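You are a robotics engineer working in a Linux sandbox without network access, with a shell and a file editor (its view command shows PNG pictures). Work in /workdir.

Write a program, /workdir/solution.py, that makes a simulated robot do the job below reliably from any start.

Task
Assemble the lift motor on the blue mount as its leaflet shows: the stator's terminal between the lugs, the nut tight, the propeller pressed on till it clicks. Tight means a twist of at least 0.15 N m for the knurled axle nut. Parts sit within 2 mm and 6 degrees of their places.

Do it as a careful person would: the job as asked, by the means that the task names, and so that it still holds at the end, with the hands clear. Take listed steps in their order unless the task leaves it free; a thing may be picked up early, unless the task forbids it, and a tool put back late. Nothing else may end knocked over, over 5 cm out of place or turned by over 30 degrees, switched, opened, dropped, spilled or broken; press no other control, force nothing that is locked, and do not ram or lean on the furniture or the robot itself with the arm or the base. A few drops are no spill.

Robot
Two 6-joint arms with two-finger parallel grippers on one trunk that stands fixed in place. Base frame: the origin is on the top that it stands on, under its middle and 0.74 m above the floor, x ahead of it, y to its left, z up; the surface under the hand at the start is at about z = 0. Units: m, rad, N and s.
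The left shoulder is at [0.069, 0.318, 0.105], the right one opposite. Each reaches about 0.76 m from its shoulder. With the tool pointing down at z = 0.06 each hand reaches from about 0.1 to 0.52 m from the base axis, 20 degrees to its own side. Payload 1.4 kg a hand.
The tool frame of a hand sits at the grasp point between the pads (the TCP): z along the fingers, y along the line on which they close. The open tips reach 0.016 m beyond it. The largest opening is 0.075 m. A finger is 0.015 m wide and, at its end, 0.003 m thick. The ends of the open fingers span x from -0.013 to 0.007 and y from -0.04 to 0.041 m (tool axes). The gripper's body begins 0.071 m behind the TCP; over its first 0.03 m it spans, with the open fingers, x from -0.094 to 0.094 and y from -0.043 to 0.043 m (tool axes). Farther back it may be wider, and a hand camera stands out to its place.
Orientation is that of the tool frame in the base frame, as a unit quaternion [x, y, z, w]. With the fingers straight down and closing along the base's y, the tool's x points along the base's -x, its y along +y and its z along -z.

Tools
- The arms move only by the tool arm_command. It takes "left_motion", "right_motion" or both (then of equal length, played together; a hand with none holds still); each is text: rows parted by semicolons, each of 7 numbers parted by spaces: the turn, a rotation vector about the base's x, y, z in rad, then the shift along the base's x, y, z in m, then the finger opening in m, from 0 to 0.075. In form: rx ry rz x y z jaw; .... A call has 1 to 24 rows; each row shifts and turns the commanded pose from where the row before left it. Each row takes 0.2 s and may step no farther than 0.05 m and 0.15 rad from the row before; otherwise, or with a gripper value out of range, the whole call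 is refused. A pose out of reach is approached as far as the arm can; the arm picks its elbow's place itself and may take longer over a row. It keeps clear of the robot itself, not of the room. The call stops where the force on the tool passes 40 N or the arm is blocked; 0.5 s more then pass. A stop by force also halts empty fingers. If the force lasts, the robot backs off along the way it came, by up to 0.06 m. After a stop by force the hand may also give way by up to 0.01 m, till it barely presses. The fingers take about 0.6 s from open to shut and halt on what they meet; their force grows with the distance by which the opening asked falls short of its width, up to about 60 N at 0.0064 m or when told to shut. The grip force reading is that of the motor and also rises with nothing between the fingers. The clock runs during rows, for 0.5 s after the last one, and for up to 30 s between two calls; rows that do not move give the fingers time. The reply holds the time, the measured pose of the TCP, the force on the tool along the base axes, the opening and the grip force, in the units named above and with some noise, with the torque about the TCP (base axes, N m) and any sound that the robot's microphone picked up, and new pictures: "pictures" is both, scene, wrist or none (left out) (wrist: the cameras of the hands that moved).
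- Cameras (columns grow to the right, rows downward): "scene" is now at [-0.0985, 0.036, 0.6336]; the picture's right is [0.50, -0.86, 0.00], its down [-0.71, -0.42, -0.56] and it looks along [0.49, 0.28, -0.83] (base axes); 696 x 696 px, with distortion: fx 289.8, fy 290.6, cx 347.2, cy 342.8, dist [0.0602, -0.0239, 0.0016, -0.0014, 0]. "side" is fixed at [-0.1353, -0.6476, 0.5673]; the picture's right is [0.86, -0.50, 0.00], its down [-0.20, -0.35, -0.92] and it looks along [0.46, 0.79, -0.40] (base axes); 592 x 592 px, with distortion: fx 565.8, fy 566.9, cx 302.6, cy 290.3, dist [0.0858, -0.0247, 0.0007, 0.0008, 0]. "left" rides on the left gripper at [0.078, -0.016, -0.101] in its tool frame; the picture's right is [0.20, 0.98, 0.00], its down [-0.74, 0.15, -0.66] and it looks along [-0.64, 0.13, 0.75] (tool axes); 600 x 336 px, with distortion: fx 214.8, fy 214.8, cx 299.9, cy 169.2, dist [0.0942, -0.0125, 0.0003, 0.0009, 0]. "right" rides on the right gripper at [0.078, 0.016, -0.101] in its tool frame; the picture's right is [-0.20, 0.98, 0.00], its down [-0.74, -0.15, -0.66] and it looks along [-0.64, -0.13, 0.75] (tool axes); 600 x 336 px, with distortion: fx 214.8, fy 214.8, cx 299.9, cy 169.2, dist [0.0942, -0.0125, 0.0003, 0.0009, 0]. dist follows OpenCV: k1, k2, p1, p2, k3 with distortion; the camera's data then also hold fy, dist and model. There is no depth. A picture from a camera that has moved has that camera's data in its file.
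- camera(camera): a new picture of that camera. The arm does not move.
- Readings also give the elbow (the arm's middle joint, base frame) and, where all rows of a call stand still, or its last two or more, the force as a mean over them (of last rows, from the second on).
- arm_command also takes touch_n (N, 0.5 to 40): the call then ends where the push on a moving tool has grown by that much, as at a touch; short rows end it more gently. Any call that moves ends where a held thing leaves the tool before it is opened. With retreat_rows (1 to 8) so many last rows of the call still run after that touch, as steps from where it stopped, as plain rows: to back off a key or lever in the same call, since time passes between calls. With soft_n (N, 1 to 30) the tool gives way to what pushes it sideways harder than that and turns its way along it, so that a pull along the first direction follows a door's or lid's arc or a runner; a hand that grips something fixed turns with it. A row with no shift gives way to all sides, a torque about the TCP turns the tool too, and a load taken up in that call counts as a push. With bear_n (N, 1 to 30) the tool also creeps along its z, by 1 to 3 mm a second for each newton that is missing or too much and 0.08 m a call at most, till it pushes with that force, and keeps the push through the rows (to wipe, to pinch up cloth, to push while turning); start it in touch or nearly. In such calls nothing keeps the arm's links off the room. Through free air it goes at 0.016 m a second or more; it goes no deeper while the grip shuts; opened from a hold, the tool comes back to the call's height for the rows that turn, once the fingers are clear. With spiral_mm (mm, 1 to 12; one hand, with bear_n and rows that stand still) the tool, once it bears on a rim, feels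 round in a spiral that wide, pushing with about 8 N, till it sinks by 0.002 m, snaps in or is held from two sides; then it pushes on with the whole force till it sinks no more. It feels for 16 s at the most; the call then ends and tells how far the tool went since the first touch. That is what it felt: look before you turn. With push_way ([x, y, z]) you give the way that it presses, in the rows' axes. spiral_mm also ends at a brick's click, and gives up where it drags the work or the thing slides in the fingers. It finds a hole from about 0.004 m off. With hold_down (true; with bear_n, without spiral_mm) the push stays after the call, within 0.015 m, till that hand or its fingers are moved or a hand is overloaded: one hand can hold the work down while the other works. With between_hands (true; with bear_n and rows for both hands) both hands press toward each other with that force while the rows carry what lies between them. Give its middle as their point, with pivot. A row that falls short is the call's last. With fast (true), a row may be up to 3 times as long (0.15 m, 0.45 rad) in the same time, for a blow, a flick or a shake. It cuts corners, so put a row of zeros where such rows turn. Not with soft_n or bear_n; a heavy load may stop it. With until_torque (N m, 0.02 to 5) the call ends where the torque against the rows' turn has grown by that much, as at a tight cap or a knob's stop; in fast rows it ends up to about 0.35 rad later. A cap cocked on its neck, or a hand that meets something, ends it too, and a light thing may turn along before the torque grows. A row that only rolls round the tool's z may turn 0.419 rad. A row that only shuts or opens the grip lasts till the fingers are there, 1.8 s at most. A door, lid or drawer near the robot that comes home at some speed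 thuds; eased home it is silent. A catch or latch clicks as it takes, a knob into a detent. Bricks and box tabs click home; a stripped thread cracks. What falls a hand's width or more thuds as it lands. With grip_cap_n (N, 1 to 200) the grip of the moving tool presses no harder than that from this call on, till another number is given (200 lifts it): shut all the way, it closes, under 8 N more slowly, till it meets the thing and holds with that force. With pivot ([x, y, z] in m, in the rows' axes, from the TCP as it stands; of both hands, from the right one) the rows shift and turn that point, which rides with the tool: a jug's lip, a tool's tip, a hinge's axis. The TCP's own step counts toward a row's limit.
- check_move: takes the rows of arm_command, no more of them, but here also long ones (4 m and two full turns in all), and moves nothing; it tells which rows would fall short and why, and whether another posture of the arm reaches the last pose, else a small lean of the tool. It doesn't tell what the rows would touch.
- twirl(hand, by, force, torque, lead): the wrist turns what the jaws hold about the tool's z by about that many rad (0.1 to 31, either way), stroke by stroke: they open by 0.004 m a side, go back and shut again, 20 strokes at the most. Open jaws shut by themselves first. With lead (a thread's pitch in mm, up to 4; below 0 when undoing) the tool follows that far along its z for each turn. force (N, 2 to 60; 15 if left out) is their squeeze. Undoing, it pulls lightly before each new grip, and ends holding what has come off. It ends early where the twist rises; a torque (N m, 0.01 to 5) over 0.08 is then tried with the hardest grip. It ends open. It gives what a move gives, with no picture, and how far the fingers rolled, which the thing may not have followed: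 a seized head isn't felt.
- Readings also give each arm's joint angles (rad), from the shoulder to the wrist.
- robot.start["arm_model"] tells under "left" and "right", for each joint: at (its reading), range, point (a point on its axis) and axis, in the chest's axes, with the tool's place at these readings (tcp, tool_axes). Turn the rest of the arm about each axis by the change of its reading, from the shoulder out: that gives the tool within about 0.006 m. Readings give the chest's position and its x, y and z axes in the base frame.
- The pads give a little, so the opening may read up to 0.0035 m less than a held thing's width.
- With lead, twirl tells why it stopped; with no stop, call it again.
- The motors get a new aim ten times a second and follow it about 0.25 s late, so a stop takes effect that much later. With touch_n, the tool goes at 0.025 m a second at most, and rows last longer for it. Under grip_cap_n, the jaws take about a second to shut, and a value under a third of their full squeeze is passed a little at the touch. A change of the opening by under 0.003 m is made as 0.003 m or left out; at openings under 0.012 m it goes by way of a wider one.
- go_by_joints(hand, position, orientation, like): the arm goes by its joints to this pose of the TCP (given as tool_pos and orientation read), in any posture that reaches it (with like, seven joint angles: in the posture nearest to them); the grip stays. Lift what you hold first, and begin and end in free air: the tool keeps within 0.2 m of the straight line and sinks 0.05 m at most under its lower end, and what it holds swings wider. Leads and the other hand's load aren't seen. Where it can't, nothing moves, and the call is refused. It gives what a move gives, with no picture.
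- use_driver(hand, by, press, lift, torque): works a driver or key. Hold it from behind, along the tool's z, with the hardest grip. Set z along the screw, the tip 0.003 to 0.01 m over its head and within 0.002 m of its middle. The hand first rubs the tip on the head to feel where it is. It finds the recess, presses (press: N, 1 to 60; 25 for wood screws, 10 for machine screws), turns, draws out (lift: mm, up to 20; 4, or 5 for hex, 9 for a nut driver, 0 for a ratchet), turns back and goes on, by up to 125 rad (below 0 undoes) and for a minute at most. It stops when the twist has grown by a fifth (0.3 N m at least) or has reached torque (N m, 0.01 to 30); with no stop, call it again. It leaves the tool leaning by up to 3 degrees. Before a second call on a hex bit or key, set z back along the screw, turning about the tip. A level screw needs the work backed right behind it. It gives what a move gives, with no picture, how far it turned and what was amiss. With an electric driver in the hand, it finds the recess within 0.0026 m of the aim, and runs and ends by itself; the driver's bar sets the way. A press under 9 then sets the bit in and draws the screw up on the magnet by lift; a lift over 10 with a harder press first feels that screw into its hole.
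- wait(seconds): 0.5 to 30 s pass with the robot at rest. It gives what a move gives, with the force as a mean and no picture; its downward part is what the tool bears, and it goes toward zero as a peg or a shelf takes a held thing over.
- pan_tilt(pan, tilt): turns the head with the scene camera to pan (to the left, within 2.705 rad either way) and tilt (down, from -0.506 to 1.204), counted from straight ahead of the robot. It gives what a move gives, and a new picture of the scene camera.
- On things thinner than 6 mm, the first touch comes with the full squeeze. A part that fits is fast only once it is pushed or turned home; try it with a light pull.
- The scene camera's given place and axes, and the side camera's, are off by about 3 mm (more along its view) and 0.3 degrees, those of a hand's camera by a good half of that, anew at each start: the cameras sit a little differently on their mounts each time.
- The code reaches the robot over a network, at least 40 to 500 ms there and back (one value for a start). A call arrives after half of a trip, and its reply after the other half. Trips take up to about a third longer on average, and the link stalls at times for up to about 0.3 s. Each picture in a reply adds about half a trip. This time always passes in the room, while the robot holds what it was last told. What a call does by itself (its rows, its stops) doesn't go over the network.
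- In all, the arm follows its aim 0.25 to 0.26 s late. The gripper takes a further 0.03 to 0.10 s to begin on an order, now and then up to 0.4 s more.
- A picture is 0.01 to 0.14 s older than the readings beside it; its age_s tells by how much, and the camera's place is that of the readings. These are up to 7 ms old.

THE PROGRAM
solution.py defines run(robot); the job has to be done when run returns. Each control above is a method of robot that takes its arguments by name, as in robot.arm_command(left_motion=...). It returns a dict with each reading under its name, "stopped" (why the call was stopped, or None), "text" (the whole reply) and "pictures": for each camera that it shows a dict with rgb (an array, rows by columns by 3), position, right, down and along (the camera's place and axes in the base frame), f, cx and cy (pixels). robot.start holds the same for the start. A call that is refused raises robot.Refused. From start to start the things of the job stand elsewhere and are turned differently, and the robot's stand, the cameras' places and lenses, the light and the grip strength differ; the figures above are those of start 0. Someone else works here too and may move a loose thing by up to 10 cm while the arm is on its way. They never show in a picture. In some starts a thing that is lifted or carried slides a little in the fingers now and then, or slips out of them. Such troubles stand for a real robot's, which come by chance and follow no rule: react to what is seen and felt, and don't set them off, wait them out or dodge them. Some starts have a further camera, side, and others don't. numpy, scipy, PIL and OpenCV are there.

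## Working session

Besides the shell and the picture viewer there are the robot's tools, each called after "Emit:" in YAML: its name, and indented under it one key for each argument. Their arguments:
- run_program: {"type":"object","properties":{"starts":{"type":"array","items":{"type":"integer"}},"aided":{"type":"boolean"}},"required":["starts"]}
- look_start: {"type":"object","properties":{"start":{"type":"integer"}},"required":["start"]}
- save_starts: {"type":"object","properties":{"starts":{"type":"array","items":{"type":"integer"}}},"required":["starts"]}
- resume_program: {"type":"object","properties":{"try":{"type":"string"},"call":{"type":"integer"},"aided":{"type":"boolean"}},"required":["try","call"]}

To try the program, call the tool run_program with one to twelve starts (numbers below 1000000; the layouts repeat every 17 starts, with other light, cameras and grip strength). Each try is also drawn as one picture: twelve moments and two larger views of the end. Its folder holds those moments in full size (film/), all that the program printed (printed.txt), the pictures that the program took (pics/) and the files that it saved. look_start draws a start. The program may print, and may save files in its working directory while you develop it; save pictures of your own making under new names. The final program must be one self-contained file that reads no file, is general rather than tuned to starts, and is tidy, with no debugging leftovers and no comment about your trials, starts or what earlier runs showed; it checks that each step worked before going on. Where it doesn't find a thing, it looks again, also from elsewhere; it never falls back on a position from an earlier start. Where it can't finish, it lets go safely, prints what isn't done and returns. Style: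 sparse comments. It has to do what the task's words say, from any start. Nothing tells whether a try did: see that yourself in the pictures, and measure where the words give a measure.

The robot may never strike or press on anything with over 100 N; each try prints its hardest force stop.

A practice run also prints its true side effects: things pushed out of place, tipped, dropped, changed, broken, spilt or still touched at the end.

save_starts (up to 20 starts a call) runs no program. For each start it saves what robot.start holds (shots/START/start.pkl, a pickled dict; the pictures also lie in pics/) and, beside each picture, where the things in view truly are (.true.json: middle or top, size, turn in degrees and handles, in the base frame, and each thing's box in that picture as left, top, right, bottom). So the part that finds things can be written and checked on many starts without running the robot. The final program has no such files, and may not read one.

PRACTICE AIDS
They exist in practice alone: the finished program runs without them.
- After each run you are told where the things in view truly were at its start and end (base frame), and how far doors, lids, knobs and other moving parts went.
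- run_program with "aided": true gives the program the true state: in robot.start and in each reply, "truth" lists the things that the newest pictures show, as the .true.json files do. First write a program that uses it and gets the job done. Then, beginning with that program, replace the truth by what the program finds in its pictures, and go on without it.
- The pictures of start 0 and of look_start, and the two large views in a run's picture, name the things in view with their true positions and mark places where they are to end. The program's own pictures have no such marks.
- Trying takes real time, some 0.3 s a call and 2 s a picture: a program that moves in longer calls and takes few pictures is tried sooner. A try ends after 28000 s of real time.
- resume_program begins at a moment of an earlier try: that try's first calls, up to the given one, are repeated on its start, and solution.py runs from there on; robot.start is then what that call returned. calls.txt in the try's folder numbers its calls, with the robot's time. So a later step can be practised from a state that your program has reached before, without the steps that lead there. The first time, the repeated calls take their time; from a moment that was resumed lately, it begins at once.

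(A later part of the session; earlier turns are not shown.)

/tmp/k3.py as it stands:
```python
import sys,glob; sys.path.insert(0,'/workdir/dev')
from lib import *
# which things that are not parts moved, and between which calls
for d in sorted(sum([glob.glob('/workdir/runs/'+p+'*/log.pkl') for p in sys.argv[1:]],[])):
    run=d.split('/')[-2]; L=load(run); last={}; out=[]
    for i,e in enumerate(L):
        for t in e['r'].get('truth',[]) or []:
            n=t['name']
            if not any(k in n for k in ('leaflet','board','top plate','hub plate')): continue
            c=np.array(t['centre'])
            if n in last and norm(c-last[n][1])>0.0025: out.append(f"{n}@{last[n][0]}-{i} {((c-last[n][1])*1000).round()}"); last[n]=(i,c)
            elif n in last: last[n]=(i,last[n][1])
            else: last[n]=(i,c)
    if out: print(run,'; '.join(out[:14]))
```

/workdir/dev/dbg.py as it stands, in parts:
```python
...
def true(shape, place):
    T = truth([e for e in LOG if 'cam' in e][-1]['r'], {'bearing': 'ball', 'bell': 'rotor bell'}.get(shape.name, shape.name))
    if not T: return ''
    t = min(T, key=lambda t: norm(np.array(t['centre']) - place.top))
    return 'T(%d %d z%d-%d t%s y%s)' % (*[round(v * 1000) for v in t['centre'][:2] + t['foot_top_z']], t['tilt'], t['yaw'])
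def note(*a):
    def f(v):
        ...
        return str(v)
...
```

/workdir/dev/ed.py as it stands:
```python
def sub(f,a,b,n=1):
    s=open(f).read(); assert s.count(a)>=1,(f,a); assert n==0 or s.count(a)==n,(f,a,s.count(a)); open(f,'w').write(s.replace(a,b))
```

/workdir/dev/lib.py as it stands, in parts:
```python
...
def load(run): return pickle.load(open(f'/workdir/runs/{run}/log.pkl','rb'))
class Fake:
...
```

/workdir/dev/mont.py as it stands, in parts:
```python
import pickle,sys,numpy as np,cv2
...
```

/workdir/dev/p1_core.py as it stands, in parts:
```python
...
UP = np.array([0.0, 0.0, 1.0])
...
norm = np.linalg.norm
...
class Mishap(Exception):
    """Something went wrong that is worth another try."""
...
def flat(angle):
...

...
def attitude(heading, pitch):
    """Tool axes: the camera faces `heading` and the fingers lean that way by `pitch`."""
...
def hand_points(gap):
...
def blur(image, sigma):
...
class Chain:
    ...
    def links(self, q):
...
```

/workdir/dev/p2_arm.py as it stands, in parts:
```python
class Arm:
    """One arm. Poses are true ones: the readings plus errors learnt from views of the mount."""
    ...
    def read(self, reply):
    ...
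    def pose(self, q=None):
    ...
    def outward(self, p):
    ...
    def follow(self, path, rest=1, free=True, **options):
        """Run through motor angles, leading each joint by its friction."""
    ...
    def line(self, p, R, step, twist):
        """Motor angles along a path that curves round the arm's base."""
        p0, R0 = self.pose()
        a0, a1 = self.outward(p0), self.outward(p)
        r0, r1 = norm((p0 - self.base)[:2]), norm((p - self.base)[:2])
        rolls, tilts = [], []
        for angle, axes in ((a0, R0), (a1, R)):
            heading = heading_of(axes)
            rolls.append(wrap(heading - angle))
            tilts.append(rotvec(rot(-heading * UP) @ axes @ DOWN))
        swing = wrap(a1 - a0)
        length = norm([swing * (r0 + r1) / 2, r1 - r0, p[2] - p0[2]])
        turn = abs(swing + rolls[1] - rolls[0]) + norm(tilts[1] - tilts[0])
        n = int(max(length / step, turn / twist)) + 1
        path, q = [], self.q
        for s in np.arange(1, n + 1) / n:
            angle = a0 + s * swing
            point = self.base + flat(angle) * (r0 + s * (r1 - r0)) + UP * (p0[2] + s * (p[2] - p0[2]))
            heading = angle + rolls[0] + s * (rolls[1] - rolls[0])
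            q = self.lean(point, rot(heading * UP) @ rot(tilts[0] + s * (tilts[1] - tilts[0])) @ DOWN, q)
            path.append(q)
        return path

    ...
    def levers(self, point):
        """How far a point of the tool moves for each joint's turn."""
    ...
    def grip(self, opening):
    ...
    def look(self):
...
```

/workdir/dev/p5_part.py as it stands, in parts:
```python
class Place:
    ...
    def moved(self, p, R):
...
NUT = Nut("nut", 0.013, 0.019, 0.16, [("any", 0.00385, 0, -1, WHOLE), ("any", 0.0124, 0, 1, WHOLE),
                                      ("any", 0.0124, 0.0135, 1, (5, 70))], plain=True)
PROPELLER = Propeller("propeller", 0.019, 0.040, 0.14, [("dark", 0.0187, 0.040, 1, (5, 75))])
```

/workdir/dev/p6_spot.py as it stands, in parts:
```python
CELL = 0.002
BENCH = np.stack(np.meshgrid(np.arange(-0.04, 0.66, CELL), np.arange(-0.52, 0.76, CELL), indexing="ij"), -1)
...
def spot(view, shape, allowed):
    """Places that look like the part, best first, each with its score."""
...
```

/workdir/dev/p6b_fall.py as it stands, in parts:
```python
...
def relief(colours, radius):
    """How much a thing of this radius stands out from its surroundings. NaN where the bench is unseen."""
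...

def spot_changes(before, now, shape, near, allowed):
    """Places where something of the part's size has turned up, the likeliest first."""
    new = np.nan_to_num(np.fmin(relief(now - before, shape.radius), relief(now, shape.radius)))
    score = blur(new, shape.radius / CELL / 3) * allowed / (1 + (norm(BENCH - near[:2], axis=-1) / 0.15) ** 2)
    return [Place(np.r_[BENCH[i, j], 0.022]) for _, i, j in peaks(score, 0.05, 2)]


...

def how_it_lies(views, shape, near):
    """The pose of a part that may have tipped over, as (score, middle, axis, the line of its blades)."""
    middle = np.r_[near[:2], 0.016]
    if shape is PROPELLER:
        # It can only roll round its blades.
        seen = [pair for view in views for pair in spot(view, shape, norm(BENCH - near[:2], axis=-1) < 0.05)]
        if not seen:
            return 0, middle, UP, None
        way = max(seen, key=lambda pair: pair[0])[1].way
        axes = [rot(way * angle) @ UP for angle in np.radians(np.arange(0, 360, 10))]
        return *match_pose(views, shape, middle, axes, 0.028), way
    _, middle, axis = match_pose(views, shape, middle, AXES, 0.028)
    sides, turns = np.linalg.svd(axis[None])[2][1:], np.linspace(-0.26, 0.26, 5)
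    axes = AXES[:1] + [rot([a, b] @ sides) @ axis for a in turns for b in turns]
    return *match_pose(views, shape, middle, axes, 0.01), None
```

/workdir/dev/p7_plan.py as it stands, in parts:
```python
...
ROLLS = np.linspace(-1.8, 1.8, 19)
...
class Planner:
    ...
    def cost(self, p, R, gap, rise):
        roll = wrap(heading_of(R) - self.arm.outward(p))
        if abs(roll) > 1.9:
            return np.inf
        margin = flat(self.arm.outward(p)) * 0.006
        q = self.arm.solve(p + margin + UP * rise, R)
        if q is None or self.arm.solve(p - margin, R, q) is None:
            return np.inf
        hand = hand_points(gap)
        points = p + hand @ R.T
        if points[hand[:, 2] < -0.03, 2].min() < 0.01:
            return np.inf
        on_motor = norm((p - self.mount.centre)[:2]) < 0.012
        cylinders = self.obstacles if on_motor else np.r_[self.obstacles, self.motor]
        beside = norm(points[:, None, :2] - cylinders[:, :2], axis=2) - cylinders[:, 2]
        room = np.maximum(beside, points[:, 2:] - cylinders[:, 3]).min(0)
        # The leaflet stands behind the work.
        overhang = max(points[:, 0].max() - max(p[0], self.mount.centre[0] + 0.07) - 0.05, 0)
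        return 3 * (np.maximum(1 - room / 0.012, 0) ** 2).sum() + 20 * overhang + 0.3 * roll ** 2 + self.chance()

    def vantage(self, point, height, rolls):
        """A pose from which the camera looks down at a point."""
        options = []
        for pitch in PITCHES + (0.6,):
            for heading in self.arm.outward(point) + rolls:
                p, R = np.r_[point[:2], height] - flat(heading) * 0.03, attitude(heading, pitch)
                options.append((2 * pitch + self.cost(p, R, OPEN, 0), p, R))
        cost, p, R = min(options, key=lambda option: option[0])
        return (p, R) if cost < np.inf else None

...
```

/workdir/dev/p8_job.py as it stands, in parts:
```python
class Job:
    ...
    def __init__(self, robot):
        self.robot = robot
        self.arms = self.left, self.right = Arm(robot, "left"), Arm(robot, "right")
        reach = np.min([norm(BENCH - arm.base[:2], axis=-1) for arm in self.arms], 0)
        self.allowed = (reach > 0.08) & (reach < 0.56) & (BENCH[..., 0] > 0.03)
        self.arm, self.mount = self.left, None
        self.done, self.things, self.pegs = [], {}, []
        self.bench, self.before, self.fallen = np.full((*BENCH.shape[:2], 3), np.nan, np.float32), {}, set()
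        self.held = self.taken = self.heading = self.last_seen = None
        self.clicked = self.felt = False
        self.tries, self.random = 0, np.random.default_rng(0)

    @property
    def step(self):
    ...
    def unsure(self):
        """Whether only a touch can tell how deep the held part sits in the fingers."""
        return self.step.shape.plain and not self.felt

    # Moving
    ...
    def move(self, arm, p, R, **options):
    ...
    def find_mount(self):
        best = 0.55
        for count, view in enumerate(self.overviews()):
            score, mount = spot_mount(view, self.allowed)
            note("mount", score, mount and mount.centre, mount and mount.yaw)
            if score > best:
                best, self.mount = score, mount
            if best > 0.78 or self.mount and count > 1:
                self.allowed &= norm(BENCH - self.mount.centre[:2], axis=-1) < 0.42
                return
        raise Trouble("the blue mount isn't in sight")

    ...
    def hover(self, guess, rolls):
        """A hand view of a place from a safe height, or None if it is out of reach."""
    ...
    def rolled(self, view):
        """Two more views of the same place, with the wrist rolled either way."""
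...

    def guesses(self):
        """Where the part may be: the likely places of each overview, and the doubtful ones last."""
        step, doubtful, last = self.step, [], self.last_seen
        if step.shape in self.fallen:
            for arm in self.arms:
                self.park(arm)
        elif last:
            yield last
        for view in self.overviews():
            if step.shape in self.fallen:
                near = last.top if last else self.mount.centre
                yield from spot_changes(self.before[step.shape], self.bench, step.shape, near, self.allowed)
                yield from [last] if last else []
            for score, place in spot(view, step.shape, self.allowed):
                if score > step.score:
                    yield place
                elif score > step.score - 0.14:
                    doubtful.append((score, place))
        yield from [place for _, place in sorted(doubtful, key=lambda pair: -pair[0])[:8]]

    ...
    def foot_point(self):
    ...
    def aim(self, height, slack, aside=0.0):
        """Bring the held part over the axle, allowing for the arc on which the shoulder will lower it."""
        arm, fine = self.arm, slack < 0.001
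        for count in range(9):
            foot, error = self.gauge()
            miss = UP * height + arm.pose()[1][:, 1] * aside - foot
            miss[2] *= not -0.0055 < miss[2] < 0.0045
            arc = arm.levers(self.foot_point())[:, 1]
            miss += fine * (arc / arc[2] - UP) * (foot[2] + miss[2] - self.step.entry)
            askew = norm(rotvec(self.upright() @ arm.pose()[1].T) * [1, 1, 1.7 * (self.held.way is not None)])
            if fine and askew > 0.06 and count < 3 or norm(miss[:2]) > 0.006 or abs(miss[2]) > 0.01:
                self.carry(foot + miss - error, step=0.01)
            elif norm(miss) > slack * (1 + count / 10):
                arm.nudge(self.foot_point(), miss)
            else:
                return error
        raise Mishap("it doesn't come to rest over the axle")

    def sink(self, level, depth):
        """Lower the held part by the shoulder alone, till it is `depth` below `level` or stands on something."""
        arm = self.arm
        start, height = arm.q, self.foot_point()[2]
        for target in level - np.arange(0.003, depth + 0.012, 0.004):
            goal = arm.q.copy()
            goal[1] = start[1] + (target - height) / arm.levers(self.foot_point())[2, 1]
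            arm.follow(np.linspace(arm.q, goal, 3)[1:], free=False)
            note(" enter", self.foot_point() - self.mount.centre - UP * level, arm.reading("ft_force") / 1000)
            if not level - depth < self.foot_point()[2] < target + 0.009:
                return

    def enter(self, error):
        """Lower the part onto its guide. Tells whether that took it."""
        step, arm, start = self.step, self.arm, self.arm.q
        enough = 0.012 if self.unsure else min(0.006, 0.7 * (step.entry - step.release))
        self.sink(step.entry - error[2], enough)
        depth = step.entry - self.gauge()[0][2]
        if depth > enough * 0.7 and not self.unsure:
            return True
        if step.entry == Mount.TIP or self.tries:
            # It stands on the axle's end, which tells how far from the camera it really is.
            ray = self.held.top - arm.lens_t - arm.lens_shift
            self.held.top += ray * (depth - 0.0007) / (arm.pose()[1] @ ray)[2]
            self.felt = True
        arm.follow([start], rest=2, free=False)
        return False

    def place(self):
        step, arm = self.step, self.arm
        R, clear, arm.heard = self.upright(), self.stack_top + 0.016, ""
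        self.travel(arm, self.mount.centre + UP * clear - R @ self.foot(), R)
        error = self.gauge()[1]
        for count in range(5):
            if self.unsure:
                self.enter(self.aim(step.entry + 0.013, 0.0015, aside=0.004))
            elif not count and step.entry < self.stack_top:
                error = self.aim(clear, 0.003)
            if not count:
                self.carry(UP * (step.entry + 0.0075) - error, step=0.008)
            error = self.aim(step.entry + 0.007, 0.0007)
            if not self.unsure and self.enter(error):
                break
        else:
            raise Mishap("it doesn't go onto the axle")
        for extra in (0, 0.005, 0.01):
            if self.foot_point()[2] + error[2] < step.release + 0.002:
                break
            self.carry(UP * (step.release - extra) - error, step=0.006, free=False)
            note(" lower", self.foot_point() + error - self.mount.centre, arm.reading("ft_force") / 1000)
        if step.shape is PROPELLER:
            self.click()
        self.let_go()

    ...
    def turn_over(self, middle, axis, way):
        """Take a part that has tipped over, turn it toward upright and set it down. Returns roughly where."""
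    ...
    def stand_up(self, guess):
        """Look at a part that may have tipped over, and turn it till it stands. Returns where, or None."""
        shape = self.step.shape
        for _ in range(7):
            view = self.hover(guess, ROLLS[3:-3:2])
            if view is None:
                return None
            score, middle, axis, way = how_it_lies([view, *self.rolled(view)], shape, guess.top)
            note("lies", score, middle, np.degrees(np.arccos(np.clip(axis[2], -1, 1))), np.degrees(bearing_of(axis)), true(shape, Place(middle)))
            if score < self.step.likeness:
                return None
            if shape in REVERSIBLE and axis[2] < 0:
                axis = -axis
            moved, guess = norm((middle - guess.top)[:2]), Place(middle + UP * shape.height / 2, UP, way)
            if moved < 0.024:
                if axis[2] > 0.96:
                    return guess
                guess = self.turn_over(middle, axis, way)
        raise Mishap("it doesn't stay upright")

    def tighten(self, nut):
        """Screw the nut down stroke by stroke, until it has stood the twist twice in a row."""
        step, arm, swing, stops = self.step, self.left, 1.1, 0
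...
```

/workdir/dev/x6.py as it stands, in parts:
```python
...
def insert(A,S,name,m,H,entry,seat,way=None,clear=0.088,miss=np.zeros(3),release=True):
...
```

View /workdir/runs/027_start60/film.png

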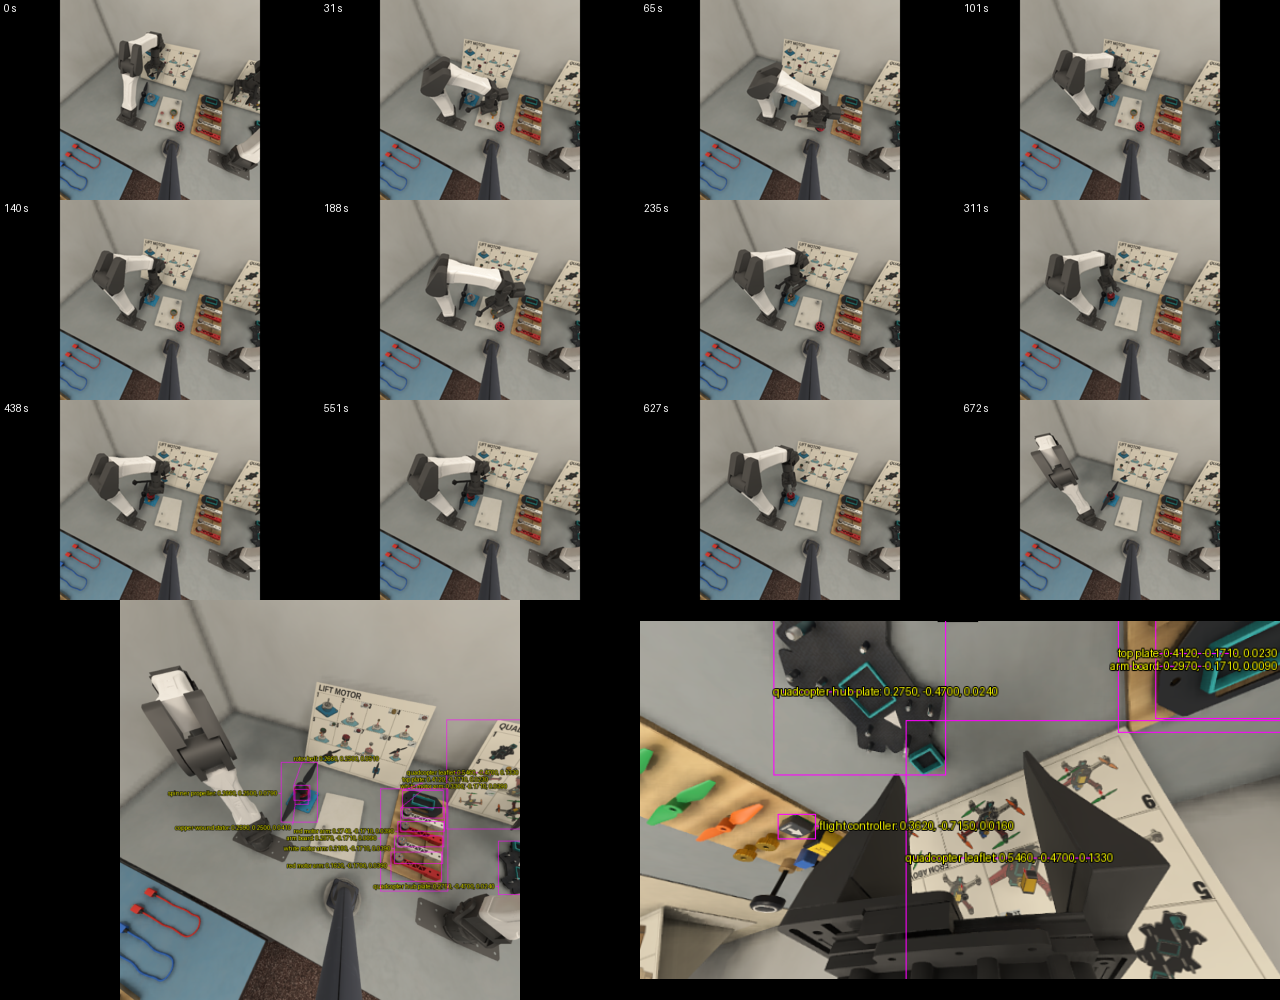

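```bash
cd /workdir
python /tmp/k4.py bearing 031 | cut -c1-420; cat > /tmp/k6.py <<'E'
import sys,glob; sys.path.insert(0,'/workdir/dev')
from lib import *
# least clearance of hands / wrists from the leaflets' faces
for d in sorted(sum([glob.glob('/workdir/runs/'+p+'*/log.pkl') for p in sys.argv[1:]],[])):
    run=d.split('/')[-2]; L=load(run); arms={s:Arm(Fake(L[0]['r']),s) for s in ('left','right')}; lf={}
    for e in L:
        for t in e['r'].get('truth',[]) or []:
            if 'leaflet' in t['name']: lf.setdefault(t['name'],t)
    res=[]
    for i,e in enumerate(L):
        if 'left_joint angles' not in e['r']: continue
        for A in arms.values():
            A.read(e['r']); p,R,_,J=A.chain.links(A.q); P=np.r_[p+hand_points(A.gap)@R.T,J[3:]]; pad=np.r_[np.zeros(len(P)-3),[.045]*3]
            for t in lf.values():
                n=flat(np.radians(t['yaw']+90)); Q=P-np.array(t['centre'])*[1,1,0]; u=Q@n+t['size'][1]/2; v=Q@np.cross(UP,n)
                dist=np.maximum.reduce([(0.5*Q[:,2]-u)/1.118,np.abs(v)-0.21,Q[:,2]-0.265])-pad
                res.append((dist.min(),i,A.side[0],t['name'][:4],int(dist.argmin()>=len(P)-3)))
    res=[r for r in res if r[1]>2]; m=min(res); t=lf['lift motor leaflet']
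    print(run,'layout',int(run.split('start')[1])%17,'%.0f'%(m[0]*1000),m[1:],'foot x %.3f yaw %d'%(t['centre'][0]-t['size'][1]/2,t['yaw']))
E
python /tmp/k6.py 027 031
```

```text
start101 [top 6.9 dz+0.8 (+0-1)>(+0+0) z79.0 est77.8] [top 6.9 dz+1.2 (+0+0)>(+0+0) z63.0 est62.0]
start85 [top 7.9 dz+0.3 (+0+1)>(+0+1) z78.0 est77.6] [top 7.9 dz+0.7 (+0+0)>(+0+0) z62.5 est62.0]
start86 [top 7.6 dz+0.9 (-2+1)>(-2-1) z77.0 est75.7] [top 7.7 dz+1.2 (-1-1)>(+0+0) z60.5 est59.3]
start87 [top 7.4 dz+0.3 (-1+0)>(-1+0) z76.0 est75.8] [top 7.4 dz+0.3 (+1+0)>(+0+0) z63.5 est63.6]
start88 [top 7.2 dz+0.3 (+4-2)>(+1-4) z77.5 est76.9] [top 7.3 dz+0.8 (-1-1)>(-1-2) z69.5 est68.6] [top 6.2 dz+0.0 (+0+1)>(+0+0) z60.5 est61.1]
start89 [top 9.3 dz+1.8 (-1-4)>(-1-3) z78.5 est76.8] [top 9.3 dz+1.6 (-2-1)>(-2-2) z69.5 est67.9] [top 7.3 dz-0.4 (+0-1)>(+0+0) z56.5 est56.6]
start90 [top 7.0 dz+1.0 (-3+2)>(-2+0) z78.0 est77.2] [top 6.9 dz+0.8 (+1+0)>(+0+0) z64.0 est63.2]
start91 [top11.7 dz+1.6 (+1-1)>(-2-3) z73.5 est72.5] [top11.5 dz+1.0 (-1-1)>(+0+0) z58.5 est57.4]
start92 [top 7.7 dz+0.4 (-1+2)>(-2+2) z77.0 est76.3] [top 7.6 dz+0.6 (+1+0)>(+0+0) z60.0 est59.7]
start94 
start96 [top 8.2 dz+0.2 (+0-2)>(-1+1) z77.0 est76.8] [top 8.1 dz+0.5 (+0+1)>(+0+0) z63.5 est63.0]
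start98 [top 7.1 dz+0.8 (+1-3)>(+1-2) z80.0 est79.5] [top 7.1 dz+0.5 (+0-1)>(+0+0) z58.5 est57.9]
027_start55 layout 4 8 (185, 'r', 'lift', 0) foot x 0.543 yaw -90
027_start56 layout 5 64 (143, 'l', 'lift', 0) foot x 0.430 yaw -91
027_start57 layout 6 53 (193, 'r', 'lift', 0) foot x 0.546 yaw -89
027_start58 layout 7 35 (229, 'l', 'lift', 0) foot x 0.468 yaw -98
027_start59 layout 8 31 (209, 'r', 'lift', 0) foot x 0.549 yaw -90
027_start60 layout 9 -33 (134, 'l', 'lift', 0) foot x 0.448 yaw -90
027_start61 layout 10 40 (242, 'r', 'lift', 0) foot x 0.549 yaw -90
027_start62 layout 11 13 (235, 'l', 'lift', 0) foot x 0.446 yaw -92
027_start63 layout 12 77 (378, 'l', 'lift', 0) foot x 0.533 yaw -87
027_start64 layout 13 58 (195, 'r', 'lift', 0) foot x 0.499 yaw -90
027_start65 layout 14 30 (200, 'r', 'lift', 0) foot x 0.550 yaw -91
027_start66 layout 15 37 (196, 'r', 'lift', 0) foot x 0.540 yaw -89
031_start101 layout 16 37 (161, 'l', 'lift', 0) foot x 0.443 yaw -90
031_start85 layout 0 79 (193, 'l', 'lift', 0) foot x 0.475 yaw -89
031_start86 layout 1 37 (165, 'r', 'lift', 0) foot x 0.515 yaw -92
031_start87 layout 2 89 (404, 'l', 'lift', 0) foot x 0.482 yaw -88
031_start88 layout 3 31 (223, 'r', 'lift', 0) foot x 0.543 yaw -91
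031_start89 layout 4 8 (192, 'r', 'lift', 0) foot x 0.543 yaw -90
031_start90 layout 5 63 (159, 'l', 'lift', 0) foot x 0.430 yaw -91
031_start91 layout 6 51 (204, 'r', 'lift', 0) foot x 0.546 yaw -89
031_start92 layout 7 40 (189, 'l', 'lift', 0) foot x 0.468 yaw -98
031_start94 layout 9 -31 (530, 'l', 'lift', 0) foot x 0.448 yaw -90
031_start96 layout 11 36 (190, 'l', 'lift', 0) foot x 0.446 yaw -92
031_start98 layout 13 59 (205, 'r', 'lift', 0) foot x 0.499 yaw -90
```

```bash
cd /workdir/dev; python - <<'E'
from ed import sub
f='p2_arm.py'
sub(f,'''"""Motor angles along a path that curves round the arm's base."""''','''"""Motor angles along a path that is straight unless it has to curve round the arm's base."""''')
sub(f,'''            angle = a0 + s * swing
            point = self.base + flat(angle) * (r0 + s * (r1 - r0)) + UP * (p0[2] + s * (p[2] - p0[2]))
''','''            angle, shares = a0 + s * swing, np.array([1 - s, s])
            chord = np.sinc(swing / np.pi) / (shares * np.sinc(shares * swing / np.pi) / [r0, r1]).sum()
            point = self.base + flat(angle) * max(chord, min(r0, r1, 0.22)) + UP * (p0[2] + s * (p[2] - p0[2]))
''')
f='p7_plan.py'
sub(f,'''        # The leaflet stands behind the work.
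        overhang = max(points[:, 0].max() - max(p[0], self.mount.centre[0] + 0.07) - 0.05, 0)
        return 3 * (np.maximum(1 - room / 0.012, 0) ** 2).sum() + 20 * overhang + 0.3 * roll ** 2 + self.chance()
''','''        # The leaflet stands behind the work and leans away from it.
        wrist = self.arm.chain.links(q)[3][3:] + [0.05, 0, 0]
        overhang = max((np.r_[points, wrist] @ [1, 0, -0.5]).max() - self.mount.centre[0] - 0.11, 0)
        return 3 * (np.maximum(1 - room / 0.012, 0) ** 2).sum() + 30 * overhang + 0.3 * roll ** 2 + self.chance()
''')
sub(f,'''                p, R = np.r_[point[:2], height] - flat(heading) * 0.03, attitude(heading, pitch)
''','''                p, R = np.r_[point[:2], height] - flat(heading) * 0.03, attitude(heading, pitch)
                p[0] = min(p[0], self.mount.centre[0] + 0.1)
''')
f='p6b_fall.py'
sub(f,'''def spot_changes(before, now, shape, near, allowed):
    """Places where something of the part's size has turned up, the likeliest first."""
    new = np.nan_to_num(np.fmin(relief(now - before, shape.radius), relief(now, shape.radius)))
    score = blur(new, shape.radius / CELL / 3) * allowed / (1 + (norm(BENCH - near[:2], axis=-1) / 0.15) ** 2)
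''','''def novelty(before, now, shape):
    """How clearly something of the part's size has turned up at each place."""
    new = np.nan_to_num(np.fmin(relief(now - before, shape.radius), relief(now, shape.radius)))
    return blur(new, shape.radius / CELL / 3)


def spot_changes(new, near):
    """The likeliest places for a part that fell near a point."""
    score = new / (1 + (norm(BENCH - near[:2], axis=-1) / 0.15) ** 2)
''')
sub(f,'''def how_it_lies(views, shape, near):
    """The pose of a part that may have tipped over, as (score, middle, axis, the line of its blades)."""
    middle = np.r_[near[:2], 0.016]
    if shape is PROPELLER:
        # It can only roll round its blades.
        seen = [pair for view in views for pair in spot(view, shape, norm(BENCH - near[:2], axis=-1) < 0.05)]
''','''def how_it_lies(views, shape, middle):
    """The pose of a part that may have tipped over, as (score, middle, axis, the line of its blades)."""
    if shape is PROPELLER:
        # It can only roll round its blades.
        seen = [pair for view in views for pair in spot(view, shape, norm(BENCH - middle[:2], axis=-1) < 0.05)]
''')
f='p8_job.py'
sub(f,"        return self.step.shape.plain and not self.felt\n","        return self.step.shape is NUT and not self.felt\n")
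sub(f,'''                self.allowed &= norm(BENCH - self.mount.centre[:2], axis=-1) < 0.42
''','''                offsets = BENCH - self.mount.centre[:2]
                self.allowed &= (norm(offsets, axis=-1) < 0.42) & (offsets[..., 0] < 0.19)
''')
sub(f,'''                near = last.top if last else self.mount.centre
                yield from spot_changes(self.before[step.shape], self.bench, step.shape, near, self.allowed)
''','''                yield from spot_changes(self.changes(), last.top if last else self.mount.centre)
''')
sub(f,'''    def guesses(self):
''','''    def changes(self):
        return novelty(self.before[self.step.shape], self.bench, self.step.shape) * self.allowed

    def guesses(self):
''')
sub(f,'''        shape = self.step.shape
        for _ in range(7):
            view = self.hover(guess, ROLLS[3:-3:2])
            if view is None:
                return None
            score, middle, axis, way = how_it_lies([view, *self.rolled(view)], shape, guess.top)
''','''        shape = self.step.shape
        new = self.changes()[norm(BENCH - guess.top[:2], axis=-1) < 0.02].max(initial=0) > 0.03
        note("new", self.changes()[norm(BENCH - guess.top[:2], axis=-1) < 0.02].max(initial=0) / 1000, guess.top)
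        for _ in range(7):
            view = self.hover(guess, ROLLS[3:-3:2])
            if view is None:
                return None
            views, on_mount = [view, *self.rolled(view)], norm((guess.top - self.mount.centre)[:2]) < 0.06
            poses = [how_it_lies(views, shape, np.r_[guess.top[:2], z]) for z in (0.016, 0.04)[:1 + on_mount]]
            score, middle, axis, way = max(poses, key=lambda pose: pose[0])
''')
sub(f,'''                    return guess
                guess = self.turn_over(middle, axis, way)
''','''                    return guess
                if not new:
                    # What was there before the fall is something else.
                    return None
                guess = self.turn_over(middle, axis, way)
''')
sub(f,'''            miss = UP * height + arm.pose()[1][:, 1] * aside - foot
''','''            miss = UP * height + flat(arm.outward(self.mount.centre) + np.pi / 2) * aside - foot
''')
sub(f,"0.0015, aside=0.004))","0.0015, aside=0.0055))")
sub(f,'''        start, height = arm.q, self.foot_point()[2]
        for target in level - np.arange(0.003, depth + 0.012, 0.004):
            goal = arm.q.copy()
            goal[1] = start[1] + (target - height) / arm.levers(self.foot_point())[2, 1]
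            arm.follow(np.linspace(arm.q, goal, 3)[1:], free=False)
''','''        start, height = arm.q, self.foot_point()[2]
        for count, target in enumerate(level - np.arange(0.003, depth + 0.012, 0.004)):
            goal = arm.q.copy()
            goal[1] = start[1] + (target - height) / arm.levers(self.foot_point())[2, 1]
            arm.follow(np.linspace(arm.q, goal, 3 if count else 3 + int((height - target) / 0.005))[1:], free=False)
''')
sub(f,'''        enough = 0.012 if self.unsure else min(0.006, 0.7 * (step.entry - step.release))
''','''        enough = 0.012 if self.unsure else min(0.011 if step.shape.plain else 0.006, 0.7 * (step.entry - step.release))
''')
sub(f,'''        else:
            raise Mishap("it doesn't go onto the axle")
''','''        else:
            self.felt = False
            raise Mishap("it doesn't go onto the axle")
''')
E
cat dbg.py | head -70
cat > e16.py <<'E'
class Dropper(Job):
    dropped = None
    def enter(self, error):
        k = len(self.done)
        if k in WHICH and self.dropped != k:
            self.dropped = k; arm = self.arm
            rnd = np.random.default_rng(int(self.robot.start['left_tool_pos'][0] * 1e5) + k)
            p, R = arm.pose(); off = flat(rnd.uniform(0, 6.28)) * rnd.uniform(0.002, 0.009) + UP * (self.stack_top + rnd.uniform(0.005, 0.02) - self.foot_point()[2])
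            if self.step.entry < self.stack_top: self.move(arm, p + UP * off[2], R, step=0.01)
            self.move(arm, p + off, R, step=0.01); note('DROP', off)
            self.last_seen, self.held = self.held.moved(*arm.pose()), None; self.fallen.add(self.step.shape)
            arm.grip(arm.gap + 0.005)
            note('FELL', (arm.look(), true(self.step.shape, self.last_seen))[1])
            raise Mishap('dropped')
        return super().enter(error)
Job = Dropper
WHICH = (0, 1, 2, 3, 4, 5, 6)
E
./mk.sh e16.py
```

```text
import pickle
np.set_printoptions(precision=4, suppress=True, linewidth=170)
LOG, TAG, JOB = [], [''], []
class Spy:
    def __init__(s, robot): s.r = robot; s.start = robot.start; s.Refused = robot.Refused
    def __getattr__(s, name):
        f = getattr(s.r, name)
        def call(**kw):
            import sys
            fr = fr0 = sys._getframe(1); names = []
            while fr is not None and len(names) < 9: names.append(fr.f_code.co_name); fr = fr.f_back
            r = f(**kw)
            cmd = fr0.f_locals.get('commands') if name == 'arm_command' else None
            j = JOB[0] if JOB else None
            e = dict(call=name, kw=kw, r=r, tag=(STEPS[min(len(j.done), 6)].shape.name + ':' + '<'.join(n for n in names if n not in ('look', 'send', 'follow', 'move', 'run', 'assemble', 'fit'))) if j else TAG[0])
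            if cmd is not None: e['cmd'] = np.array(cmd); e['side'] = fr0.f_locals['self'].side; e['goal'] = fr0.f_back.f_locals.get('last')
            if name == 'camera':
                e['cam'] = kw['camera']
                for a in j.arms if j else []:
                    if a.side == kw['camera']: e['cal'] = (a.errors.copy(), a.lens_shift.copy())
            if j and j.mount: e['mount'] = (j.mount.centre, j.mount.yaw)
            if j: e['held'] = j.held and (j.held.top.copy(), j.held.axis.copy()); e['done'] = len(j.done)
            if j:
                pl = lambda p: p and (p.top.copy(), p.axis.copy(), p.way)
                e['state'] = dict(arms=[dict(errors=a.errors.copy(), sightings=list(a.sightings), bias=a.bias.copy(), friction=a.friction.copy(), lens_readings=list(a.lens_readings[-15:]), lens_shift=a.lens_shift.copy(), middle=a.middle) for a in j.arms], arm=j.arm.side, pegs=list(j.pegs), held=pl(j.held), last_seen=pl(j.last_seen), heading=j.heading, felt=j.felt, taken=j.taken and (pl(j.taken[0]), j.taken[1]))
            LOG.append(e)
            x = [l for l in r['text'].split('\n') if not l.startswith(('left_', 'right_', 'clock', 'chest', 'head', 'left joints', 'right joints', 'stops so', 'taken', 'fingers rolled', 'strokes'))]
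            if x: OUT.append('   ! %d %s %s' % (len(LOG), name, x))
            return r
        return call
OUT = []
def dump(robot):
    pickle.dump([dict(call='start', r=robot.start)] + LOG, open('log.pkl', 'wb')); open('notes.txt', 'w').write('\n'.join(OUT) + '\n')
    print('calls', len(LOG), 'clock', [e['r']['clock'] for e in LOG if 'clock' in e['r']][-1:], [l[:90] for l in OUT if 'MISHAP' in l or '!' in l and 'snap' not in l and 'torque grew' not in l][:12])
def truth(r, name): return [t for t in r.get('truth', []) if name in t['name'] and 'leaf' not in t['name']]
def true(shape, place):
    T = truth([e for e in LOG if 'cam' in e][-1]['r'], {'bearing': 'ball', 'bell': 'rotor bell'}.get(shape.name, shape.name))
    if not T: return ''
    t = min(T, key=lambda t: norm(np.array(t['centre']) - place.top))
    return 'T(%d %d z%d-%d t%s y%s)' % (*[round(v * 1000) for v in t['centre'][:2] + t['foot_top_z']], t['tilt'], t['yaw'])
def note(*a):
    def f(v):
        if isinstance(v, np.ndarray): return '[' + ' '.join('%.1f' % x for x in v * 1000) + ']'
        if isinstance(v, (float, np.floating)): return '%.3f' % v
        return str(v)
    OUT.append('%d ' % len(LOG) + ' '.join(f(v) for v in a))
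```

Emit:
run_program:
  starts: [111,103,104,106]
  aided: true

```text
start 111: the program ran to its end; ended at 707 s after 390 calls; force stops 4, the hardest at 41 N; side effects: none; picture: runs/032_start111/film.png
truly, at the start (base frame, m): ball bearing middle [0.123, 0.118, 0.022], turned 98.0 degrees; ball bearing middle [0.183, 0.126, 0.022], turned 98.0 degrees; brass bearing spacer middle [0.13, 0.064, 0.023], turned 98.0 degrees; copper-wound stator middle [0.21, 0.052, 0.019], turned -82.0 degrees; rotor bell middle [0.14, -0.012, 0.02], turned -81.0 degrees; knurled axle nut middle [0.308, 0.052, 0.018], turned 98.0 degrees; spinner propeller middle [0.282, 0.323, 0.021], turned -74.0 degrees; lift motor leaflet middle [0.544, 0.234, 0.133], turned -90.0 degrees; top plate middle [0.412, -0.17, 0.023], turned 0.0 degrees; white motor arm middle [0.33, -0.17, 0.039], turned 90.0 degrees; arm board middle [0.297, -0.17, 0.009], turned -90.0 degrees; red motor arm middle [0.274, -0.17, 0.039], turned 90.0 degrees; quadcopter leaflet middle [0.546, -0.47, 0.133], turned -90.0 degrees; white motor arm middle [0.218, -0.17, 0.039], turned 90.0 degrees; quadcopter hub plate middle [0.275, -0.47, 0.024], turned -90.0 degrees; red motor arm middle [0.162, -0.17, 0.039], turned 90.0 degrees
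truly, at the end (base frame, m): ball bearing middle [0.267, 0.25, 0.039], turned 27.0 degrees; ball bearing middle [0.183, 0.126, 0.022], turned 98.0 degrees; brass bearing spacer middle [0.242, 0.248, 0.036], turned -180.0 degrees; copper-wound stator middle [0.225, 0.042, 0.019], turned -121.0 degrees; rotor bell middle [0.141, -0.012, 0.02], turned -81.0 degrees; knurled axle nut middle [0.309, 0.052, 0.018], turned 98.0 degrees; spinner propeller middle [0.282, 0.323, 0.021], turned -74.0 degrees; quadcopter hub plate middle [0.275, -0.47, 0.024], turned -90.0 degrees; quadcopter leaflet middle [0.546, -0.47, 0.133], turned -90.0 degrees; white motor arm middle [0.33, -0.17, 0.039], turned 90.0 degrees; arm board middle [0.297, -0.17, 0.009], turned -90.0 degrees; red motor arm middle [0.274, -0.17, 0.039], turned 90.0 degrees; white motor arm middle [0.218, -0.17, 0.039], turned 90.0 degrees; top plate middle [0.412, -0.17, 0.023], turned 0.0 degrees; red motor arm middle [0.162, -0.17, 0.039], turned 90.0 degrees; flight controller middle [0.362, -0.715, 0.016], turned -90.0 degrees
Not done: spacer, bearing, stator, bell, nut, propeller (spacer: the fingers didn't close on it).
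calls 387 clock [698.1] ['34 MISHAP dropped', '112 MISHAP dropped', "138 MISHAP the fingers didn't close on it", "165 MISHAP the fingers didn't close on it", "225 MISHAP the fingers didn't close on it", "   ! 249 arm_command ['stopped in row 8 (left hand): the force on the tool passed its limi", "252 MISHAP the fingers didn't close on it", "   ! 274 arm_command ['stopped in row 5 (left hand): the force on the tool passed its limi", "   ! 276 arm_command ['stopped in row 8 (left hand): the force on the tool passed its limi", "279 MISHAP the fingers didn't close on it", "   ! 303 arm_command ['stopped in row 8 (left hand): the force on the tool passed its limi", "306 MISHAP the fingers didn't close on it"]

start 103: the program ran to its end; ended at 937 s after 584 calls; force stops 0; side effects: none; picture: runs/032_start103/film.png
truly, at the start (base frame, m): ball bearing middle [0.235, -0.082, 0.022], turned 69.0 degrees; ball bearing middle [0.292, -0.103, 0.022], turned 69.0 degrees; brass bearing spacer middle [0.216, -0.134, 0.023], turned 69.0 degrees; copper-wound stator middle [0.28, -0.181, 0.019], turned -111.0 degrees; rotor bell middle [0.434, -0.067, 0.014], turned -126.0 degrees; knurled axle nut middle [0.363, -0.202, 0.018], turned -50.0 degrees; spinner propeller middle [0.348, 0.217, 0.02], turned 49.0 degrees; red motor arm middle [0.374, -0.37, 0.039], turned 90.0 degrees; white motor arm middle [0.43, -0.37, 0.039], turned 90.0 degrees; white motor arm middle [0.318, -0.37, 0.039], turned 90.0 degrees; arm board middle [0.397, -0.37, 0.009], turned -90.0 degrees; top plate middle [0.512, -0.37, 0.023], turned 0.0 degrees; red motor arm middle [0.262, -0.37, 0.039], turned 90.0 degrees; motor parts board middle [0.304, -0.156, 0.012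], turned -111.0 degrees; lift motor leaflet middle [0.612, 0.005, 0.133], turned -92.0 degrees; quadcopter hub plate middle [0.375, -0.67, 0.024], turned -90.0 degrees
truly, at the end (base frame, m): ball bearing middle [0.367, 0.05, 0.055], turned 40.0 degrees; ball bearing middle [0.367, 0.05, 0.038], turned -1.0 degrees; brass bearing spacer middle [0.367, 0.05, 0.047], turned -74.0 degrees; copper-wound stator middle [0.359, 0.05, 0.041], turned -90.0 degrees; rotor bell middle [0.367, 0.049, 0.051], turned -79.0 degrees; knurled axle nut middle [0.309, 0.061, 0.01], turned -41.0 degrees; spinner propeller middle [0.348, 0.217, 0.02], turned 50.0 degrees; white motor arm middle [0.318, -0.37, 0.039], turned 90.0 degrees; red motor arm middle [0.374, -0.37, 0.039], turned 90.0 degrees; red motor arm middle [0.262, -0.37, 0.039], turned 90.0 degrees; arm board middle [0.397, -0.37, 0.009], turned -90.0 degrees; white motor arm middle [0.43, -0.37, 0.039], turned 90.0 degrees; top plate middle [0.512, -0.37, 0.023], turned 0.0 degrees; motor parts board middle [0.304, -0.156, 0.012], turned -111.0 degrees; quadcopter hub plate middle [0.375, -0.67, 0.024], turned -90.0 degrees; red signal plug middle [-0.088, 0.311, 0.007], turned 0.0 degrees
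Not done: nut, propeller (nut: it isn't on the axle).
calls 582 clock [930.6] ['45 MISHAP dropped', '123 MISHAP dropped', '204 MISHAP dropped', '234 MISHAP dropped', "   ! 252 arm_command ['stopped in row 6 (right hand): the held thing left the tool; the co", '252 MISHAP it slipped out of the fingers', '292 MISHAP dropped', "461 MISHAP it isn't where it was", "   ! 493 arm_command ['heard: thud']", '494 MISHAP dropped', "510 MISHAP the fingers didn't close on it", "523 MISHAP the fingers didn't close on it"]

start 104: the program ran to its end; ended at 1389 s after 774 calls; force stops 0; side effects: quad arm front right tipped; quad arm front right was pushed out of place; picture: runs/032_start104/film.png
truly, at the start (base frame, m): ball bearing middle [0.206, 0.204, 0.022], turned 62.0 degrees; ball bearing middle [0.259, 0.176, 0.022], turned 62.0 degrees; brass bearing spacer middle [0.181, 0.156, 0.023], turned 62.0 degrees; copper-wound stator middle [0.248, 0.108, 0.019], turned 60.0 degrees; rotor bell middle [0.113, 0.04, 0.014], turned -107.0 degrees; knurled axle nut middle [0.352, 0.089, 0.018], turned -149.0 degrees; spinner propeller middle [0.318, 0.389, 0.02], turned 54.0 degrees; lift motor leaflet middle [0.579, 0.343, 0.133], turned -88.0 degrees; quadcopter hub plate middle [0.325, -0.42, 0.024], turned -90.0 degrees; white motor arm middle [0.38, -0.12, 0.039], turned 90.0 degrees; arm board middle [0.347, -0.12, 0.009], turned -90.0 degrees; top plate middle [0.462, -0.12, 0.023], turned 0.0 degrees; red motor arm middle [0.324, -0.12, 0.039], turned 90.0 degrees; quadcopter leaflet middle [0.596, -0.42, 0.133], turned -90.0 degrees; white motor arm middle [0.268, -0.12, 0.039], turned 90.0 degrees; motor parts board middle [0.265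, 0.123, 0.012], turned -118.0 degrees
truly, at the end (base frame, m): ball bearing middle [0.317, 0.3, 0.039], turned 150.0 degrees; ball bearing middle [0.144, 0.067, 0.011], turned 42.0 degrees; brass bearing spacer middle [0.317, 0.3, 0.047], turned 155.0 degrees; copper-wound stator middle [0.248, 0.109, 0.019], turned 60.0 degrees; rotor bell middle [0.112, 0.04, 0.014], turned -107.0 degrees; knurled axle nut middle [0.352, 0.089, 0.018], turned -149.0 degrees; spinner propeller middle [0.319, 0.39, 0.02], turned 56.0 degrees; quadcopter hub plate middle [0.325, -0.42, 0.024], turned -90.0 degrees; quadcopter leaflet middle [0.596, -0.42, 0.133], turned -90.0 degrees; arm board middle [0.347, -0.12, 0.009], turned -90.0 degrees; red motor arm middle [0.324, -0.12, 0.039], turned 90.0 degrees; white motor arm middle [0.268, -0.12, 0.039], turned 90.0 degrees; white motor arm middle [0.38, -0.12, 0.039], turned 90.0 degrees; flight controller middle [0.412, -0.665, 0.016], turned -90.0 degrees; top plate middle [0.462, -0.12, 0.023], turned 0.0 degrees; green push-on propeller middle [0.307, -0.725, 0.022], turned 0.0 degrees
Not done: bearing, stator, bell, nut, propeller (bearing: the fingers didn't close on it).
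calls 772 clock [1382.4] ['34 MISHAP dropped', '128 MISHAP dropped', "291 MISHAP it isn't in sight", "334 MISHAP it isn't in sight", "377 MISHAP it isn't in sight", "420 MISHAP it isn't in sight", "463 MISHAP it isn't in sight", "506 MISHAP it isn't in sight", "549 MISHAP it isn't in sight", "592 MISHAP it isn't in sight", "666 MISHAP it isn't in sight", "772 MISHAP the fingers didn't close on it"]

start 106: the program ran to its end; ended at 2113 s after 1090 calls; force stops 1, the hardest at 40 N; side effects: quad arm front left tipped; quad arm front left was pushed out of place; picture: runs/032_start106/film.png
truly, at the start (base frame, m): ball bearing middle [0.259, -0.103, 0.022], turned 95.0 degrees; ball bearing middle [0.318, -0.097, 0.022], turned 95.0 degrees; brass bearing spacer middle [0.264, -0.158, 0.023], turned 95.0 degrees; copper-wound stator middle [0.359, -0.187, 0.019], turned 96.0 degrees; rotor bell middle [0.493, -0.141, 0.019], turned -3.0 degrees; knurled axle nut middle [0.42, -0.163, 0.018], turned 6.0 degrees; spinner propeller middle [0.427, 0.141, 0.02], turned -151.0 degrees; red motor arm middle [0.374, -0.37, 0.039], turned 90.0 degrees; white motor arm middle [0.43, -0.37, 0.039], turned 90.0 degrees; white motor arm middle [0.318, -0.37, 0.039], turned 90.0 degrees; arm board middle [0.397, -0.37, 0.009], turned -90.0 degrees; top plate middle [0.512, -0.37, 0.023], turned 0.0 degrees; red motor arm middle [0.262, -0.37, 0.039], turned 90.0 degrees; motor parts board middle [0.352, -0.139, 0.012], turned -85.0 degrees; lift motor leaflet middle [0.64, 0.038, 0.133], turned -90.0 degrees; quadcopter hub plate middle [0.375, -0.67, 0.024], turned -90.0 degrees
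truly, at the end (base frame, m): ball bearing middle [0.367, 0.05, 0.055], turned 48.0 degrees; ball bearing middle [0.367, 0.05, 0.038], turned -113.0 degrees; brass bearing spacer middle [0.367, 0.05, 0.047], turned 157.0 degrees; copper-wound stator middle [0.359, 0.05, 0.041], turned -90.0 degrees; rotor bell middle [0.367, 0.05, 0.051], turned -27.0 degrees; knurled axle nut middle [0.202, 0.066, 0.011], turned -40.0 degrees; spinner propeller middle [0.428, 0.142, 0.02], turned -154.0 degrees; white motor arm middle [0.317, -0.37, 0.039], turned 88.0 degrees; red motor arm middle [0.361, -0.405, 0.028], turned 70.0 degrees; red motor arm middle [0.262, -0.37, 0.039], turned 90.0 degrees; white motor arm middle [0.431, -0.371, 0.039], turned 90.0 degrees; arm board middle [0.397, -0.37, 0.009], turned -90.0 degrees; top plate middle [0.512, -0.37, 0.023], turned 0.0 degrees; motor parts board middle [0.353, -0.14, 0.012], turned -85.0 degrees; quadcopter hub plate middle [0.375, -0.67, 0.024], turned -90.0 degrees; red signal plug middle [-0.088, 0.311, 0.007], turned 0.0 degrees
Not done: nut, propeller (nut: it isn't on the axle).
calls 1088 clock [2105.8] ['41 MISHAP dropped', '142 MISHAP dropped', '261 MISHAP dropped', "284 MISHAP it isn't where it was", '368 MISHAP dropped', '403 MISHAP dropped', "497 MISHAP the fingers didn't close on it", "   ! 572 arm_command ['stopped in row 7 (right hand): the force on the tool passed its lim", "575 MISHAP the fingers didn't close on it", "639 MISHAP the fingers didn't close on it", "711 MISHAP the fingers didn't close on it", "784 MISHAP the fingers didn't close on it"]
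```

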